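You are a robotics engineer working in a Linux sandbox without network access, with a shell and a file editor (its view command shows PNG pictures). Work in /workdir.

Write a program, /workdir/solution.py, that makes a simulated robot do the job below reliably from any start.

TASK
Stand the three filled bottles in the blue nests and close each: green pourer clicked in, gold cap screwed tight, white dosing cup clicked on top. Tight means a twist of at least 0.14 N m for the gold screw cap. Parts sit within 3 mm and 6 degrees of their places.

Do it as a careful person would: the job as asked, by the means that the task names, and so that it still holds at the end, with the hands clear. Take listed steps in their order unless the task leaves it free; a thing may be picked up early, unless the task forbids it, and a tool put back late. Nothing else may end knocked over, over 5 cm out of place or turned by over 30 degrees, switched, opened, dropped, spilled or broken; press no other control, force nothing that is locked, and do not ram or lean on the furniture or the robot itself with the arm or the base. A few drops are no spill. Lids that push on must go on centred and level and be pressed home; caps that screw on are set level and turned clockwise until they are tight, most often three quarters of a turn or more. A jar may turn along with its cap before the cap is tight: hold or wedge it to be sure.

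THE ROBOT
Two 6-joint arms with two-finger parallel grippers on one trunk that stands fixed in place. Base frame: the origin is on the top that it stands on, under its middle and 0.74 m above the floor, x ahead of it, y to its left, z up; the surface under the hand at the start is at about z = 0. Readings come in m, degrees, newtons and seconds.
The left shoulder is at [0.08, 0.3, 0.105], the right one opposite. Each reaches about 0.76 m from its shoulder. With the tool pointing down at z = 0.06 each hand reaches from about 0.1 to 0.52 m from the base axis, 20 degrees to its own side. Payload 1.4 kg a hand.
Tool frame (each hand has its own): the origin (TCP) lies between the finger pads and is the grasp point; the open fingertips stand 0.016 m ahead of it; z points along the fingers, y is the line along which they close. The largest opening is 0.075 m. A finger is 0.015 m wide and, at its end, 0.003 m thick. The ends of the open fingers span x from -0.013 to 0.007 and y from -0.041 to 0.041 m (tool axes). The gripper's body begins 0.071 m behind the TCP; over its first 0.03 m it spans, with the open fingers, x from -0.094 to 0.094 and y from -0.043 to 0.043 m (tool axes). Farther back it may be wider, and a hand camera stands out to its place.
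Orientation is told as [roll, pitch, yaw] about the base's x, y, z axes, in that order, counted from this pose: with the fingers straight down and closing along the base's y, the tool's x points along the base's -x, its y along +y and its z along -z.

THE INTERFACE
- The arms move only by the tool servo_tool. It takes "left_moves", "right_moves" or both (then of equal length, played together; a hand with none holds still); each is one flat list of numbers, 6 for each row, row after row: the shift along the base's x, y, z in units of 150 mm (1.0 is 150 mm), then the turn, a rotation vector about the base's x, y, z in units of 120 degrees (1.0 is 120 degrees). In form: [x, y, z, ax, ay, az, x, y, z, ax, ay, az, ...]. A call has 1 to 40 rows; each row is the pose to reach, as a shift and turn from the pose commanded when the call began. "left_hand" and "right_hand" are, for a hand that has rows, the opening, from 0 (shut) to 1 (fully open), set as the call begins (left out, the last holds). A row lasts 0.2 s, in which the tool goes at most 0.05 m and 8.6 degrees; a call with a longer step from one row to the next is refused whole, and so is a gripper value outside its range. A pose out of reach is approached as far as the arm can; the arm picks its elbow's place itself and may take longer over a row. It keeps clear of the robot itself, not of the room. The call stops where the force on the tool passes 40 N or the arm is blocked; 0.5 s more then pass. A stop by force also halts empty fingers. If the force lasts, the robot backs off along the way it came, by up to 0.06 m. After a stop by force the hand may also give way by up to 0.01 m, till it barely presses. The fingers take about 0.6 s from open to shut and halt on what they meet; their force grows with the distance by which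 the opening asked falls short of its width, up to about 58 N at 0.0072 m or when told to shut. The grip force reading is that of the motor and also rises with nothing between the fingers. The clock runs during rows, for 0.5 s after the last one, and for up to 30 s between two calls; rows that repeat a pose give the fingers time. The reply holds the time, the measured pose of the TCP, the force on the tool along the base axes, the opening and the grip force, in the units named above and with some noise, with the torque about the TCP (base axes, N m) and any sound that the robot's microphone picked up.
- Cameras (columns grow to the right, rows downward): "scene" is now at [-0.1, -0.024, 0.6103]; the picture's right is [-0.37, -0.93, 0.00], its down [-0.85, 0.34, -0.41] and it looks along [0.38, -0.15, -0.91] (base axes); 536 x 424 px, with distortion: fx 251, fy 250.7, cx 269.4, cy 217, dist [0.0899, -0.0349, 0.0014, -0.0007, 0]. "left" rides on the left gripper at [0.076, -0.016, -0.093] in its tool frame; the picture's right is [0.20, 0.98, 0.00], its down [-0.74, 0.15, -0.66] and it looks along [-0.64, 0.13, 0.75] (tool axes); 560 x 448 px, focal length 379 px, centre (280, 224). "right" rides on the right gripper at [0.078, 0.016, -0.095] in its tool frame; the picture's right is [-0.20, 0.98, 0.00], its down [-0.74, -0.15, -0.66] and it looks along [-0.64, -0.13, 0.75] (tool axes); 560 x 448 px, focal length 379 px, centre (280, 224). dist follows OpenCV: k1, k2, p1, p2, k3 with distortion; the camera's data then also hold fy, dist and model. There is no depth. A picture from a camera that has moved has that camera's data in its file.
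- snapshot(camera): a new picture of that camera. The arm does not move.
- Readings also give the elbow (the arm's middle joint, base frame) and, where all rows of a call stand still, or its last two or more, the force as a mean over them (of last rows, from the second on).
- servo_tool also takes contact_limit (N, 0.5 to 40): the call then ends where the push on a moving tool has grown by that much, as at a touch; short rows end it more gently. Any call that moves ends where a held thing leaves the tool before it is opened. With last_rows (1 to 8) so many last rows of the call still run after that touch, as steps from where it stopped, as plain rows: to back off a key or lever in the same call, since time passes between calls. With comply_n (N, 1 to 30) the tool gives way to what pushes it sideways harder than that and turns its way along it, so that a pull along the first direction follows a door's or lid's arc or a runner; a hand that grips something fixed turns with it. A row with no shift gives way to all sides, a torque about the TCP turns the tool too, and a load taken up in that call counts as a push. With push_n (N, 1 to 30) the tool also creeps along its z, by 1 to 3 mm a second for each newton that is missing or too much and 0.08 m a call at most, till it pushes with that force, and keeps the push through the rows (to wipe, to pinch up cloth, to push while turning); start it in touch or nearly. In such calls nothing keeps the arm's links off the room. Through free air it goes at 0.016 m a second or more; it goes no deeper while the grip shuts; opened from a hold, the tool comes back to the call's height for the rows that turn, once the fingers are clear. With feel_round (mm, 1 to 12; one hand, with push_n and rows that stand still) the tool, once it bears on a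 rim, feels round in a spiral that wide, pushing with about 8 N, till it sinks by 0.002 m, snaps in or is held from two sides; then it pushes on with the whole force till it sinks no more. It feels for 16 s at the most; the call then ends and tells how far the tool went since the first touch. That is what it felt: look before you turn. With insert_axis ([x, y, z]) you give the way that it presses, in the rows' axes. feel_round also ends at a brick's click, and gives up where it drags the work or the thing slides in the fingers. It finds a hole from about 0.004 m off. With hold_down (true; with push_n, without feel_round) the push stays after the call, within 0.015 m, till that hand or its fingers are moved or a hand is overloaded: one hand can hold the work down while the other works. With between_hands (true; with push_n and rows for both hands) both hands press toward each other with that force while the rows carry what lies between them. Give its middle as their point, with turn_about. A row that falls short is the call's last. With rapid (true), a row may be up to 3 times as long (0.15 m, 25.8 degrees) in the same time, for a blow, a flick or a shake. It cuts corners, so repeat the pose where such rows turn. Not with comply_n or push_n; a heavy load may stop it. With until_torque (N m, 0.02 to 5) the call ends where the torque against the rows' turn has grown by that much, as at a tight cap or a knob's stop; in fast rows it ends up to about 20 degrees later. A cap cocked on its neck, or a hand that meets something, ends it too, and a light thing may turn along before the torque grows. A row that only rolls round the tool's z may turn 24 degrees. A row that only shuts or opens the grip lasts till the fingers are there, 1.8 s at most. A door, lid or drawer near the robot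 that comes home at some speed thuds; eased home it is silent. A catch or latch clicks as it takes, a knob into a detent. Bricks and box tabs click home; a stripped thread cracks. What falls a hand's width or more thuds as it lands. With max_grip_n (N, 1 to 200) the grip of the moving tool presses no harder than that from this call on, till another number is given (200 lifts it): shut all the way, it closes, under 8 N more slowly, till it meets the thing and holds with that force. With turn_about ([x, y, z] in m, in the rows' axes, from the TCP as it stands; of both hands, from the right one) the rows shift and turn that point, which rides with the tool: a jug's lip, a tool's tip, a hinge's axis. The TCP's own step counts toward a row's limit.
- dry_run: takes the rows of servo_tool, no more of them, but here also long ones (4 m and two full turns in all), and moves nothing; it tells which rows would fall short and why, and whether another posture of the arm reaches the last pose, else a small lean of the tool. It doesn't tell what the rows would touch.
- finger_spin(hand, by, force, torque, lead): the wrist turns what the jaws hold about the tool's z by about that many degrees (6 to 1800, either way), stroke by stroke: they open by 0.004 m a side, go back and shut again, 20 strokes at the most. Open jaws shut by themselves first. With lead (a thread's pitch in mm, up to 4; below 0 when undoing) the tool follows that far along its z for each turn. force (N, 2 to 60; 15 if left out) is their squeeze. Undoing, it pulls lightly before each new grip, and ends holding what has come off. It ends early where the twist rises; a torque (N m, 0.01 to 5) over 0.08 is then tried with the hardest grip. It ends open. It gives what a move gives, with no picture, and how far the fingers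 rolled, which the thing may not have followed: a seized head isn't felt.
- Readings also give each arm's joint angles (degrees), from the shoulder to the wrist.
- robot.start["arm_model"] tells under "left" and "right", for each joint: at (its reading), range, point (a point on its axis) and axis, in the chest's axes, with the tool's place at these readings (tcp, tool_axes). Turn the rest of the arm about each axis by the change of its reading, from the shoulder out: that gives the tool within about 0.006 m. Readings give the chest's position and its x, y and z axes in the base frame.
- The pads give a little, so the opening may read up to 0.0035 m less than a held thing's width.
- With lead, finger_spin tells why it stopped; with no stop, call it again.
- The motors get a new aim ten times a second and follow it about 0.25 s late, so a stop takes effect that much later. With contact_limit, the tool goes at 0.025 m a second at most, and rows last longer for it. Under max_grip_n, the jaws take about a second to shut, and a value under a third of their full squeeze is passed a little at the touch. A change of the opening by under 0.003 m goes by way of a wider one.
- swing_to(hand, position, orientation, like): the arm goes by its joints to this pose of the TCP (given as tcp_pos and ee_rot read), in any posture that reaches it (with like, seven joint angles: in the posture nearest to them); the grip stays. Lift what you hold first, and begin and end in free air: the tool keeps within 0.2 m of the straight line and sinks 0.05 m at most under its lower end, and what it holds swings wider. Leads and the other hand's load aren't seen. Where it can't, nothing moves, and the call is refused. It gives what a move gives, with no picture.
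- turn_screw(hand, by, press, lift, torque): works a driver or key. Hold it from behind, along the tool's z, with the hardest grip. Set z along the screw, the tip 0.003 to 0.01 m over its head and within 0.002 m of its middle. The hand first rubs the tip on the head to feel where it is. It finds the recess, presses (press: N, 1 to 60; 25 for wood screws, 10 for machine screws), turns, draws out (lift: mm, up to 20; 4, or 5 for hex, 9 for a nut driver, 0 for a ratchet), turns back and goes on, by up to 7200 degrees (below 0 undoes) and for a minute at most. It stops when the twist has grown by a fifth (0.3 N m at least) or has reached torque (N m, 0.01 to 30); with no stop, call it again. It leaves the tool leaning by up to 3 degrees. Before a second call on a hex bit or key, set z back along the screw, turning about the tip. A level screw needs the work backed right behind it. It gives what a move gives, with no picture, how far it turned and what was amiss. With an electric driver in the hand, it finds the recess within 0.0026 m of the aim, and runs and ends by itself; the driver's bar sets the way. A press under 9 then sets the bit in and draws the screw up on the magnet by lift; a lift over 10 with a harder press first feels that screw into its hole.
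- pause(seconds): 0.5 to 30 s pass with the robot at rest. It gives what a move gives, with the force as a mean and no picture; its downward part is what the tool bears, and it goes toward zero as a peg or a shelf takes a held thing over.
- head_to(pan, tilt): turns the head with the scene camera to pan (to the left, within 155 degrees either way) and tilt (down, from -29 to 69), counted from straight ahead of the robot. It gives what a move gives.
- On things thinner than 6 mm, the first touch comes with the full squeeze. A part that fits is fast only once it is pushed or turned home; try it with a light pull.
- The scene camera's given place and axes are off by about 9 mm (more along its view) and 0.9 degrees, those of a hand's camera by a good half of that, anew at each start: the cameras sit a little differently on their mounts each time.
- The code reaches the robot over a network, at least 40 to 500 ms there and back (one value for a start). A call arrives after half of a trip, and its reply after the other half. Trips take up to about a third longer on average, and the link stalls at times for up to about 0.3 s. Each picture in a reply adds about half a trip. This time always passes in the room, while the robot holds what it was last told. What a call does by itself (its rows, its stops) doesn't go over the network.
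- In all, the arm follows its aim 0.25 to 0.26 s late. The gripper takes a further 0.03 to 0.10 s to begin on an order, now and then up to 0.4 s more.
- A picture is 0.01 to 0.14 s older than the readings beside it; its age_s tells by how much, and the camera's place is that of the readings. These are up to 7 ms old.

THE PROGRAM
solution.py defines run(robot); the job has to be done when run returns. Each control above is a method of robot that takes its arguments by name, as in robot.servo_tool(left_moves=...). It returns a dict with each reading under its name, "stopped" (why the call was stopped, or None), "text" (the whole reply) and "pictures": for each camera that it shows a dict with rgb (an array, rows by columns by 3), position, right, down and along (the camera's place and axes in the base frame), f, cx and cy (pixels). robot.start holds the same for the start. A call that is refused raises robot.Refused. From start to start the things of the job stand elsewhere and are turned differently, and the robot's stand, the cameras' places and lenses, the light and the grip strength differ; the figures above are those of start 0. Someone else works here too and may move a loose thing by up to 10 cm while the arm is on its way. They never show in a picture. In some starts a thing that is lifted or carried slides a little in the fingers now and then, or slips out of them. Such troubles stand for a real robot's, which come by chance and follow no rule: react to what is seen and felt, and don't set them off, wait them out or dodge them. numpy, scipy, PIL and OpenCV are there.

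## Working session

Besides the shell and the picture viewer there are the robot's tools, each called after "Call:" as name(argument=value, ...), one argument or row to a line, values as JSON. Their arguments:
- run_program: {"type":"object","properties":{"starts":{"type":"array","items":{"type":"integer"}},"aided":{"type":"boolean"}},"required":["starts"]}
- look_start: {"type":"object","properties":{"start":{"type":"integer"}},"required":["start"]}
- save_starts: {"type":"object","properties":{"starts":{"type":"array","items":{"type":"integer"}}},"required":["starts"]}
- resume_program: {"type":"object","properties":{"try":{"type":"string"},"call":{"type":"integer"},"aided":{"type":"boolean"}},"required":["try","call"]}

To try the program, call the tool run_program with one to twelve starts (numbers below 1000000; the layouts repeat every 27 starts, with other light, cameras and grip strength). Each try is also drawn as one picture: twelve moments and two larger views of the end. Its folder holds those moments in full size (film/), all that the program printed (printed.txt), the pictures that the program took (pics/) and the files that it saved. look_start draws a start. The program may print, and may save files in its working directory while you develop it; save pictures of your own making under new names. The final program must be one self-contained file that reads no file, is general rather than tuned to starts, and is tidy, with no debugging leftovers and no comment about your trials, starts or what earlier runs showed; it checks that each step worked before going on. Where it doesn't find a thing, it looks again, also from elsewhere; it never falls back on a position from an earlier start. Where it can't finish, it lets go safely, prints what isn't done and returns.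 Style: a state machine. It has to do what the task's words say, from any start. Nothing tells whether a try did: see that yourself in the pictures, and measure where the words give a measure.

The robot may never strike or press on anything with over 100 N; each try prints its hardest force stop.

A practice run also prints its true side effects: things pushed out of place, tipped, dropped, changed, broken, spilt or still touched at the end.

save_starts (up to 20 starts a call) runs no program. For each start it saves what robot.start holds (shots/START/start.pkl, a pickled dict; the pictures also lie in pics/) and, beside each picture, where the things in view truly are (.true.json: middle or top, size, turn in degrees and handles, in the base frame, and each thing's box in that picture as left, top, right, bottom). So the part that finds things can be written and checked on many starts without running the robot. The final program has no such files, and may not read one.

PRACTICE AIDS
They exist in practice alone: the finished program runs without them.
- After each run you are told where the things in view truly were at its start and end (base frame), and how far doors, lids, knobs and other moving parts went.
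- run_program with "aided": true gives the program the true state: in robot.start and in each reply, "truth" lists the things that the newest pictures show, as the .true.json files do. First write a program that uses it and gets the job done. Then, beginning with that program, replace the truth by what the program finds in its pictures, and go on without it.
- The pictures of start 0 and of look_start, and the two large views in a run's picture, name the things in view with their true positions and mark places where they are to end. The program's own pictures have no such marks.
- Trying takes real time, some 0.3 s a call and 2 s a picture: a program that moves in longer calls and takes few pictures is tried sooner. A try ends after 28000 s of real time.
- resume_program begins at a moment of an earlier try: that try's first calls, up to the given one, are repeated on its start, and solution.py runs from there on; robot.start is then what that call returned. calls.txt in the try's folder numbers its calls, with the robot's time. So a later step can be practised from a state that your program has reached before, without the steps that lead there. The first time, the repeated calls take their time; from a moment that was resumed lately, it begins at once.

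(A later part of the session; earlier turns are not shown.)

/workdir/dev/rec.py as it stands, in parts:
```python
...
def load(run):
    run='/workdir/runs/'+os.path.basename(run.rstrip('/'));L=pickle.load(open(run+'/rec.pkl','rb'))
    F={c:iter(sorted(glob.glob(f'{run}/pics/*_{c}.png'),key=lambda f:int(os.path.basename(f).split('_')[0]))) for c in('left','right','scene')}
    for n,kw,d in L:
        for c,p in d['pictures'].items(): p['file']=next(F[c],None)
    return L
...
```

View /workdir/dev/m4.png

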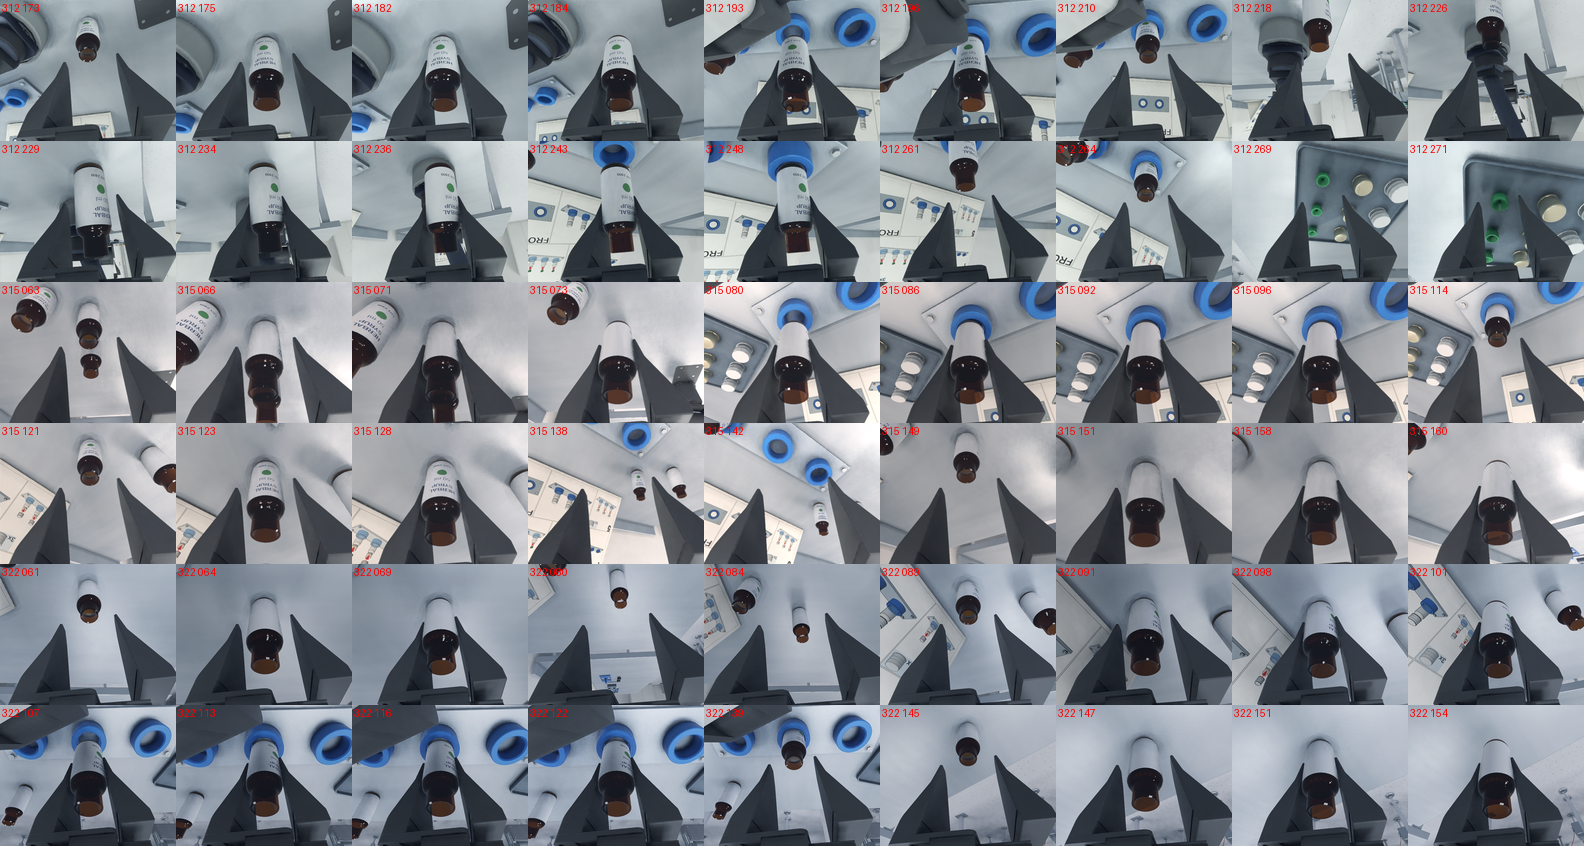

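Call:
run_program(
  starts=[324,325,326,339,366,393,335,329,340,343,347,350],
)

```text
start 324: the program ran to its end; ended at 1171 s after 786 calls; force stops 0; side effects: none; picture: runs/056_start324/film.png
truly, at the start (base frame, m): filled amber bottle middle [0.254, 0.073, 0.047], turned -89.0 degrees; filled amber bottle middle [0.192, 0.159, 0.047], turned -102.0 degrees; filled amber bottle middle [0.096, 0.071, 0.047], turned -64.0 degrees; green pourer middle [0.178, -0.485, 0.013], turned -173.0 degrees; gold screw cap middle [0.244, -0.477, 0.016], turned -173.0 degrees; white dosing cup middle [0.309, -0.469, 0.017], turned -173.0 degrees; green pourer middle [0.186, -0.55, 0.013], turned -173.0 degrees; gold screw cap middle [0.252, -0.543, 0.016], turned -173.0 degrees; white dosing cup middle [0.317, -0.535, 0.017], turned -173.0 degrees; green pourer middle [0.194, -0.616, 0.013], turned -173.0 degrees; gold screw cap middle [0.26, -0.608, 0.016], turned -173.0 degrees; white dosing cup middle [0.325, -0.6, 0.017], turned -173.0 degrees; grey closure tray middle [0.252, -0.543, 0.006], turned -83.0 degrees
truly, at the end (base frame, m): filled amber bottle middle [0.196, -0.2, 0.055], turned -139.0 degrees; filled amber bottle middle [0.195, -0.1, 0.055], turned -47.0 degrees; filled amber bottle middle [0.196, -0.3, 0.055], turned -161.0 degrees; white dosing cup middle [0.196, -0.3, 0.103], turned -140.0 degrees; white dosing cup middle [0.196, -0.2, 0.103], turned -111.0 degrees; white dosing cup middle [0.195, -0.1, 0.103], turned -97.0 degrees; grey closure tray middle [0.252, -0.543, 0.006], turned -83.0 degrees; leaflet middle [0.437, -0.156, 0.133], turned -84.0 degrees
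All three bottles stand closed in their nests.

start 325: the program ran to its end; ended at 1117 s after 746 calls; force stops 0; side effects: none; picture: runs/056_start325/film.png
truly, at the start (base frame, m): filled amber bottle middle [0.29, 0.414, 0.047], turned -71.0 degrees; filled amber bottle middle [0.059, 0.435, 0.047], turned -105.0 degrees; filled amber bottle middle [0.135, 0.42, 0.047], turned -114.0 degrees; green pourer middle [0.129, -0.052, 0.013], turned -168.0 degrees; gold screw cap middle [0.194, -0.039, 0.016], turned -168.0 degrees; white dosing cup middle [0.258, -0.025, 0.017], turned -168.0 degrees; green pourer middle [0.142, -0.117, 0.013], turned -168.0 degrees; gold screw cap middle [0.207, -0.103, 0.016], turned -168.0 degrees; white dosing cup middle [0.272, -0.09, 0.017], turned -168.0 degrees; green pourer middle [0.156, -0.181, 0.013], turned -168.0 degrees; gold screw cap middle [0.22, -0.168, 0.016], turned -168.0 degrees; white dosing cup middle [0.285, -0.155, 0.017], turned -168.0 degrees; leaflet middle [0.492, 0.105, 0.133], turned -94.0 degrees; grey closure tray middle [0.207, -0.103, 0.006], turned -78.0 degrees
truly, at the end (base frame, m): filled amber bottle middle [0.194, 0.2, 0.055], turned -117.0 degrees; filled amber bottle middle [0.195, 0.101, 0.055], turned 89.0 degrees; filled amber bottle middle [0.195, 0.299, 0.055], turned -114.0 degrees; white dosing cup middle [0.195, 0.299, 0.103], turned -92.0 degrees; white dosing cup middle [0.194, 0.2, 0.103], turned -128.0 degrees; white dosing cup middle [0.195, 0.101, 0.103], turned -41.0 degrees; syrup bottle middle [0.145, -0.855, 0.048], turned -10.0 degrees; syrup bottle middle [0.07, -0.855, 0.048], turned -150.0 degrees; syrup bottle middle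 [0.22, -0.855, 0.048], turned -175.0 degrees; syrup bottle middle [0.145, -0.93, 0.048], turned -80.0 degrees; syrup bottle middle [0.07, -0.93, 0.048], turned -55.0 degrees; syrup bottle middle [0.22, -0.93, 0.048], turned -115.0 degrees
All three bottles stand closed in their nests.

start 326: the program ran to its end; ended at 1358 s after 763 calls; force stops 0; side effects: none; picture: runs/056_start326/film.png
truly, at the start (base frame, m): filled amber bottle middle [0.204, 0.061, 0.047], turned -53.0 degrees; filled amber bottle middle [0.268, 0.142, 0.047], turned -97.0 degrees; filled amber bottle middle [0.118, -0.03, 0.047], turned -58.0 degrees; green pourer middle [0.038, -0.507, 0.013], turned -161.0 degrees; gold screw cap middle [0.101, -0.486, 0.016], turned -161.0 degrees; green pourer middle [0.059, -0.57, 0.013], turned -161.0 degrees; gold screw cap middle [0.122, -0.549, 0.016], turned -161.0 degrees; white dosing cup middle [0.185, -0.528, 0.017], turned -161.0 degrees; green pourer middle [0.08, -0.632, 0.013], turned -161.0 degrees; gold screw cap middle [0.143, -0.611, 0.016], turned -161.0 degrees; white dosing cup middle [0.205, -0.591, 0.017], turned -161.0 degrees; leaflet middle [0.487, -0.145, 0.133], turned -93.0 degrees; grey closure tray middle [0.122, -0.549, 0.006], turned -71.0 degrees
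truly, at the end (base frame, m): filled amber bottle middle [0.194, -0.2, 0.055], turned -117.0 degrees; filled amber bottle middle [0.194, -0.1, 0.055], turned -23.0 degrees; filled amber bottle middle [0.195, -0.3, 0.055], turned -161.0 degrees; white dosing cup middle [0.195, -0.3, 0.103], turned -121.0 degrees; white dosing cup middle [0.194, -0.2, 0.103], turned -86.0 degrees; white dosing cup middle [0.194, -0.1, 0.103], turned -59.0 degrees; grey closure tray middle [0.122, -0.549, 0.006], turned -71.0 degrees
All three bottles stand closed in their nests.

start 339: the program ran to its end; ended at 1224 s after 866 calls; force stops 0; side effects: none; picture: runs/056_start339/film.png
truly, at the start (base frame, m): filled amber bottle middle [0.162, -0.018, 0.047], turned -84.0 degrees; filled amber bottle middle [0.047, 0.116, 0.047], turned -105.0 degrees; filled amber bottle middle [-0.055, -0.099, 0.047], turned -59.0 degrees; green pourer middle [0.119, -0.526, 0.013], turned 171.0 degrees; gold screw cap middle [0.184, -0.535, 0.016], turned 171.0 degrees; white dosing cup middle [0.249, -0.545, 0.017], turned 171.0 degrees; green pourer middle [0.109, -0.591, 0.013], turned 171.0 degrees; gold screw cap middle [0.174, -0.601, 0.016], turned 171.0 degrees; white dosing cup middle [0.239, -0.611, 0.017], turned 171.0 degrees; green pourer middle [0.099, -0.656, 0.013], turned 171.0 degrees; gold screw cap middle [0.164, -0.666, 0.016], turned 171.0 degrees; white dosing cup middle [0.23, -0.676, 0.017], turned 171.0 degrees; grey closure tray middle [0.174, -0.601, 0.006], turned -99.0 degrees
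truly, at the end (base frame, m): filled amber bottle middle [0.144, -0.35, 0.055], turned 117.0 degrees; filled amber bottle middle [0.145, -0.151, 0.055], turned -117.0 degrees; white dosing cup middle [0.144, -0.35, 0.103], turned 178.0 degrees; white dosing cup middle [0.145, -0.151, 0.103], turned -79.0 degrees; grey closure tray middle [0.174, -0.601, 0.006], turned -99.0 degrees; blue keeper plate middle [0.225, 0.88, 0.02], turned -86.0 degrees; leaflet middle [0.412, -0.16, 0.133], turned -100.0 degrees
approach: a pose is out of reach
All three bottles stand closed in their nests.

start 366: the program ran to its end; ended at 1493 s after 866 calls; force stops 0; side effects: none; picture: runs/056_start366/film.png
truly, at the start (base frame, m): filled amber bottle middle [0.162, -0.018, 0.047], turned -84.0 degrees; filled amber bottle middle [0.047, 0.116, 0.047], turned -105.0 degrees; filled amber bottle middle [-0.055, -0.099, 0.047], turned -59.0 degrees; green pourer middle [0.119, -0.526, 0.013], turned 171.0 degrees; gold screw cap middle [0.184, -0.535, 0.016], turned 171.0 degrees; white dosing cup middle [0.249, -0.545, 0.017], turned 171.0 degrees; green pourer middle [0.109, -0.591, 0.013], turned 171.0 degrees; gold screw cap middle [0.174, -0.601, 0.016], turned 171.0 degrees; white dosing cup middle [0.239, -0.611, 0.017], turned 171.0 degrees; green pourer middle [0.099, -0.656, 0.013], turned 171.0 degrees; gold screw cap middle [0.164, -0.666, 0.016], turned 171.0 degrees; white dosing cup middle [0.23, -0.676, 0.017], turned 171.0 degrees; grey closure tray middle [0.174, -0.601, 0.006], turned -99.0 degrees
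truly, at the end (base frame, m): filled amber bottle middle [0.145, -0.35, 0.055], turned 72.0 degrees; filled amber bottle middle [0.144, -0.15, 0.055], turned -95.0 degrees; white dosing cup middle [0.145, -0.35, 0.103], turned 179.0 degrees; white dosing cup middle [0.144, -0.15, 0.103], turned -79.0 degrees; grey closure tray middle [0.174, -0.601, 0.006], turned -99.0 degrees; blue keeper plate middle [0.225, 0.88, 0.02], turned -86.0 degrees; leaflet middle [0.412, -0.16, 0.133], turned -100.0 degrees
pick: a pose is out of reach
All three bottles stand closed in their nests.

start 393: the program ran to its end; ended at 1537 s after 825 calls; force stops 0; side effects: none; picture: runs/056_start393/film.png
truly, at the start (base frame, m): filled amber bottle middle [0.162, -0.018, 0.047], turned -84.0 degrees; filled amber bottle middle [0.047, 0.116, 0.047], turned -105.0 degrees; filled amber bottle middle [-0.055, -0.099, 0.047], turned -59.0 degrees; green pourer middle [0.119, -0.526, 0.013], turned 171.0 degrees; gold screw cap middle [0.184, -0.535, 0.016], turned 171.0 degrees; white dosing cup middle [0.249, -0.545, 0.017], turned 171.0 degrees; green pourer middle [0.109, -0.591, 0.013], turned 171.0 degrees; gold screw cap middle [0.174, -0.601, 0.016], turned 171.0 degrees; white dosing cup middle [0.239, -0.611, 0.017], turned 171.0 degrees; green pourer middle [0.099, -0.656, 0.013], turned 171.0 degrees; gold screw cap middle [0.164, -0.666, 0.016], turned 171.0 degrees; white dosing cup middle [0.23, -0.676, 0.017], turned 171.0 degrees; grey closure tray middle [0.174, -0.601, 0.006], turned -99.0 degrees
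truly, at the end (base frame, m): filled amber bottle middle [0.145, -0.351, 0.055], turned 88.0 degrees; filled amber bottle middle [0.144, -0.15, 0.055], turned -117.0 degrees; white dosing cup middle [0.145, -0.351, 0.103], turned 178.0 degrees; white dosing cup middle [0.144, -0.15, 0.103], turned -78.0 degrees; grey closure tray middle [0.174, -0.601, 0.006], turned -99.0 degrees; blue keeper plate middle [0.225, 0.88, 0.02], turned -86.0 degrees; leaflet middle [0.412, -0.16, 0.133], turned -100.0 degrees
approach: a pose is out of reach
All three bottles stand closed in their nests.

start 335: the program ran to its end; ended at 1494 s after 807 calls; force stops 0; side effects: none; picture: runs/056_start335/film.png
truly, at the start (base frame, m): filled amber bottle middle [0.214, -0.068, 0.047], turned -89.0 degrees; filled amber bottle middle [0.103, 0.063, 0.047], turned -96.0 degrees; filled amber bottle middle [0.008, -0.093, 0.047], turned -78.0 degrees; green pourer middle [0.086, -0.507, 0.013], turned 150.0 degrees; gold screw cap middle [0.143, -0.54, 0.016], turned 150.0 degrees; white dosing cup middle [0.2, -0.572, 0.017], turned 150.0 degrees; green pourer middle [0.053, -0.564, 0.013], turned 150.0 degrees; gold screw cap middle [0.11, -0.597, 0.016], turned 150.0 degrees; white dosing cup middle [0.167, -0.63, 0.017], turned 150.0 degrees; green pourer middle [0.02, -0.621, 0.013], turned 150.0 degrees; gold screw cap middle [0.077, -0.654, 0.016], turned 150.0 degrees; white dosing cup middle [0.135, -0.687, 0.017], turned 150.0 degrees; leaflet middle [0.439, -0.183, 0.133], turned -106.0 degrees; grey closure tray middle [0.11, -0.597, 0.006], turned -120.0 degrees
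truly, at the end (base frame, m): filled amber bottle middle [0.194, -0.25, 0.055], turned -138.0 degrees; filled amber bottle middle [0.195, -0.35, 0.055], turned 127.0 degrees; filled amber bottle middle [0.195, -0.15, 0.055], turned -160.0 degrees; white dosing cup middle [0.194, -0.25, 0.103], turned -123.0 degrees; white dosing cup middle [0.195, -0.35, 0.103], turned -174.0 degrees; white dosing cup middle [0.195, -0.15, 0.103], turned -93.0 degrees; grey closure tray middle [0.11, -0.597, 0.006], turned -120.0 degrees; blue keeper plate middle [0.275, 0.88, 0.02], turned -86.0 degrees; leaflet middle [0.439, -0.183, 0.133], turned -106.0 degrees
All three bottles stand closed in their nests.

start 329: the program ran to its end; ended at 1072 s after 718 calls; force stops 0; side effects: none; picture: runs/056_start329/film.png
truly, at the start (base frame, m): filled amber bottle middle [0.207, -0.051, 0.047], turned -91.0 degrees; filled amber bottle middle [0.178, 0.099, 0.047], turned -124.0 degrees; filled amber bottle middle [0.051, -0.076, 0.047], turned -91.0 degrees; green pourer middle [0.059, -0.508, 0.013], turned 169.0 degrees; gold screw cap middle [0.124, -0.52, 0.016], turned 169.0 degrees; white dosing cup middle [0.189, -0.533, 0.017], turned 169.0 degrees; green pourer middle [0.047, -0.573, 0.013], turned 169.0 degrees; gold screw cap middle [0.111, -0.585, 0.016], turned 169.0 degrees; white dosing cup middle [0.176, -0.597, 0.017], turned 169.0 degrees; green pourer middle [0.034, -0.637, 0.013], turned 169.0 degrees; gold screw cap middle [0.099, -0.65, 0.016], turned 169.0 degrees; white dosing cup middle [0.164, -0.662, 0.017], turned 169.0 degrees; leaflet middle [0.407, -0.288, 0.133], turned -92.0 degrees; grey closure tray middle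 [0.111, -0.585, 0.006], turned -101.0 degrees
truly, at the end (base frame, m): filled amber bottle middle [0.195, -0.35, 0.055], turned 168.0 degrees; filled amber bottle middle [0.194, -0.249, 0.055], turned 156.0 degrees; filled amber bottle middle [0.194, -0.15, 0.055], turned -69.0 degrees; white dosing cup middle [0.195, -0.35, 0.103], turned -167.0 degrees; white dosing cup middle [0.194, -0.249, 0.103], turned -120.0 degrees; white dosing cup middle [0.194, -0.15, 0.103], turned -87.0 degrees; grey closure tray middle [0.111, -0.585, 0.006], turned -101.0 degrees; leaflet middle [0.407, -0.288, 0.133], turned -92.0 degrees
All three bottles stand closed in their nests.

start 340: the program ran to its end; ended at 1417 s after 774 calls; force stops 0; side effects: none; picture: runs/056_start340/film.png
truly, at the start (base frame, m): filled amber bottle middle [0.046, -0.093, 0.047], turned 41.0 degrees; green pourer middle [0.292, 0.544, 0.013], turned 16.0 degrees; gold screw cap middle [0.228, 0.526, 0.016], turned 16.0 degrees; white dosing cup middle [0.164, 0.508, 0.017], turned 16.0 degrees; green pourer middle [0.274, 0.607, 0.013], turned 16.0 degrees; gold screw cap middle [0.21, 0.59, 0.016], turned 16.0 degrees; white dosing cup middle [0.147, 0.572, 0.017], turned 16.0 degrees; green pourer middle [0.256, 0.671, 0.013], turned 16.0 degrees; gold screw cap middle [0.193, 0.653, 0.016], turned 16.0 degrees; white dosing cup middle [0.129, 0.636, 0.017], turned 16.0 degrees; grey closure tray middle [0.21, 0.59, 0.006], turned 106.0 degrees
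truly, at the end (base frame, m): filled amber bottle middle [0.155, 0.35, 0.055], turned -92.0 degrees; filled amber bottle middle [0.155, 0.15, 0.055], turned 108.0 degrees; filled amber bottle middle [0.155, 0.25, 0.055], turned 134.0 degrees; white dosing cup middle [0.155, 0.35, 0.103], turned -4.0 degrees; white dosing cup middle [0.155, 0.25, 0.103], turned -74.0 degrees; white dosing cup middle [0.155, 0.15, 0.103], turned -111.0 degrees; grey closure tray middle [0.21, 0.59, 0.006], turned 106.0 degrees; leaflet middle [-0.144, 0.338, 0.133], turned 98.0 degrees; blue keeper plate middle [0.075, -0.88, 0.02], turned 94.0 degrees
All three bottles stand closed in their nests.

start 343: the program ran to its end; ended at 1133 s after 761 calls; force stops 0; side effects: none; picture: runs/056_start343/film.png
truly, at the start (base frame, m): filled amber bottle middle [0.32, -0.03, 0.047], turned -78.0 degrees; filled amber bottle middle [0.293, 0.051, 0.047], turned -130.0 degrees; filled amber bottle middle [0.056, -0.079, 0.047], turned -55.0 degrees; green pourer middle [0.033, -0.45, 0.013], turned 177.0 degrees; gold screw cap middle [0.099, -0.453, 0.016], turned 177.0 degrees; white dosing cup middle [0.165, -0.457, 0.017], turned 177.0 degrees; green pourer middle [0.03, -0.516, 0.013], turned 177.0 degrees; gold screw cap middle [0.096, -0.519, 0.016], turned 177.0 degrees; white dosing cup middle [0.162, -0.522, 0.017], turned 177.0 degrees; green pourer middle [0.027, -0.582, 0.013], turned 177.0 degrees; gold screw cap middle [0.092, -0.585, 0.016], turned 177.0 degrees; white dosing cup middle [0.158, -0.588, 0.017], turned 177.0 degrees; leaflet middle [0.417, -0.328, 0.133], turned -82.0 degrees; grey closure tray middle [0.096, -0.519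, 0.006], turned -93.0 degrees
truly, at the end (base frame, m): filled amber bottle middle [0.196, -0.2, 0.055], turned -139.0 degrees; filled amber bottle middle [0.194, -0.1, 0.055], turned -115.0 degrees; filled amber bottle middle [0.195, -0.299, 0.055], turned -64.0 degrees; white dosing cup middle [0.195, -0.299, 0.103], turned -141.0 degrees; white dosing cup middle [0.196, -0.2, 0.103], turned -94.0 degrees; white dosing cup middle [0.194, -0.1, 0.103], turned -68.0 degrees; grey closure tray middle [0.096, -0.519, 0.006], turned -93.0 degrees; leaflet middle [0.417, -0.328, 0.133], turned -82.0 degrees; blue keeper plate middle [0.275, 0.93, 0.02], turned -86.0 degrees
All three bottles stand closed in their nests.

start 347: the program ran to its end; ended at 1285 s after 773 calls; force stops 0; side effects: none; picture: runs/056_start347/film.png
truly, at the start (base frame, m): filled amber bottle middle [0.287, 0.018, 0.047], turned -96.0 degrees; filled amber bottle middle [0.206, 0.016, 0.047], turned -154.0 degrees; filled amber bottle middle [0.055, 0.072, 0.047], turned -80.0 degrees; green pourer middle [0.077, -0.469, 0.013], turned -164.0 degrees; gold screw cap middle [0.141, -0.45, 0.016], turned -164.0 degrees; white dosing cup middle [0.204, -0.432, 0.017], turned -164.0 degrees; green pourer middle [0.096, -0.532, 0.013], turned -164.0 degrees; gold screw cap middle [0.159, -0.513, 0.016], turned -164.0 degrees; green pourer middle [0.114, -0.595, 0.013], turned -164.0 degrees; gold screw cap middle [0.177, -0.577, 0.016], turned -164.0 degrees; white dosing cup middle [0.241, -0.558, 0.017], turned -164.0 degrees; grey closure tray middle [0.159, -0.513, 0.006], turned -74.0 degrees; leaflet middle [0.466, -0.12, 0.133], turned -82.0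 degrees
truly, at the end (base frame, m): filled amber bottle middle [0.195, -0.2, 0.055], turned -140.0 degrees; filled amber bottle middle [0.194, -0.3, 0.055], turned 131.0 degrees; filled amber bottle middle [0.195, -0.1, 0.055], turned -161.0 degrees; white dosing cup middle [0.194, -0.3, 0.103], turned -138.0 degrees; white dosing cup middle [0.195, -0.1, 0.103], turned -68.0 degrees; grey closure tray middle [0.159, -0.513, 0.006], turned -74.0 degrees
All three bottles stand closed in their nests.

start 350: the program ran to its end; ended at 1458 s after 784 calls; force stops 0; side effects: none; picture: runs/056_start350/film.png
truly, at the start (base frame, m): filled amber bottle middle [0.25, -0.016, 0.047], turned -40.0 degrees; filled amber bottle middle [0.08, 0.139, 0.047], turned -158.0 degrees; filled amber bottle middle [0.161, -0.003, 0.047], turned -88.0 degrees; green pourer middle [0.157, -0.446, 0.013], turned 180.0 degrees; gold screw cap middle [0.223, -0.446, 0.016], turned 180.0 degrees; white dosing cup middle [0.289, -0.446, 0.017], turned 180.0 degrees; green pourer middle [0.157, -0.512, 0.013], turned 180.0 degrees; gold screw cap middle [0.223, -0.512, 0.016], turned 180.0 degrees; white dosing cup middle [0.289, -0.512, 0.017], turned 180.0 degrees; green pourer middle [0.157, -0.578, 0.013], turned 180.0 degrees; gold screw cap middle [0.223, -0.578, 0.016], turned 180.0 degrees; white dosing cup middle [0.289, -0.578, 0.017], turned 180.0 degrees; grey closure tray middle [0.223, -0.512, 0.006], turned -90.0 degrees; leaflet middle [0.396, -0.074, 0.133], turned -92.0 degrees
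truly, at the end (base frame, m): filled amber bottle middle [0.195, -0.2, 0.055], turned -64.0 degrees; filled amber bottle middle [0.195, -0.1, 0.055], turned 129.0 degrees; filled amber bottle middle [0.195, -0.3, 0.055], turned 156.0 degrees; white dosing cup middle [0.195, -0.3, 0.103], turned -145.0 degrees; white dosing cup middle [0.195, -0.2, 0.103], turned -111.0 degrees; white dosing cup middle [0.195, -0.1, 0.103], turned -85.0 degrees; grey closure tray middle [0.223, -0.512, 0.006], turned -90.0 degrees
All three bottles stand closed in their nests.
```

```bash
cd /workdir; python - <<'E'
import glob,re,os,json
import numpy as np
from PIL import Image,ImageDraw
runs=[(339,.145,-.25),(366,.145,-.25),(393,.145,-.25),(347,.195,-.2)]
out=Image.new('RGB',(4*320,2*256))
for c,(s,x,y) in enumerate(runs):
    d=f'runs/056_start{s}'
    ps=sorted(glob.glob(d+'/pics/*_right.png'),key=lambda p:int(re.findall(r'(\d+)_\w+\.png',p)[0]))[-34:]
    for p in ps:
        j=json.load(open(p[:-4]+'.json'));pos,al=np.array(j['position']),np.array(j['along'])
        hit=pos+al*(0.11-pos[2])/al[2]
        if np.hypot(hit[0]-x,hit[1]-y)<.045 and pos[2]>.19:last=p
    for r,p in enumerate((last,sorted(glob.glob(d+'/film/*.png'))[-1])):
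        im=Image.open(p).convert('RGB').resize((320,256),Image.LANCZOS);ImageDraw.Draw(im).text((2,244),f'{s} {os.path.basename(p)}',fill=(255,0,0));out.paste(im,(c*320,r*256))
out.save('dev/m3.png')
E
cmp solution.py dev/sol_053.py && cmp solution.py runs/056_start350/solution.py && echo same; cat runs/05[456]_*/printed.txt | sort | uniq -c
```

```text
same
     36 All three bottles stand closed in their nests.
      2 approach: a pose is out of reach
      2 pick: a pose is out of reach
      2 pick: stopped in row 10 (right hand): the held thing left the tool; the commanded pose is now the measured one
      2 recover: the bottle has left the hand
```

View /workdir/dev/m3.png

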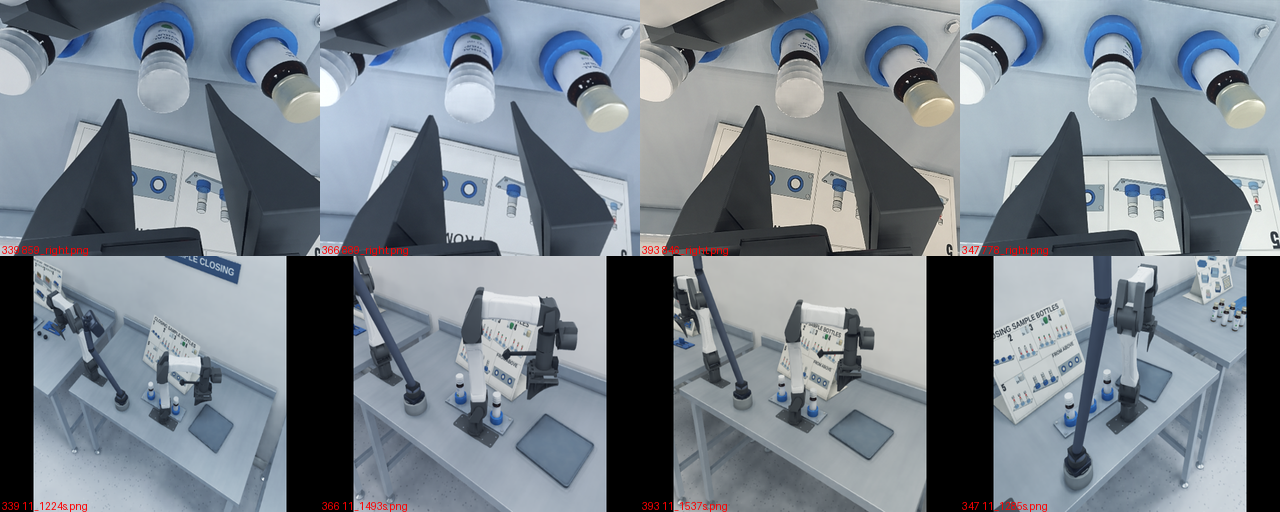

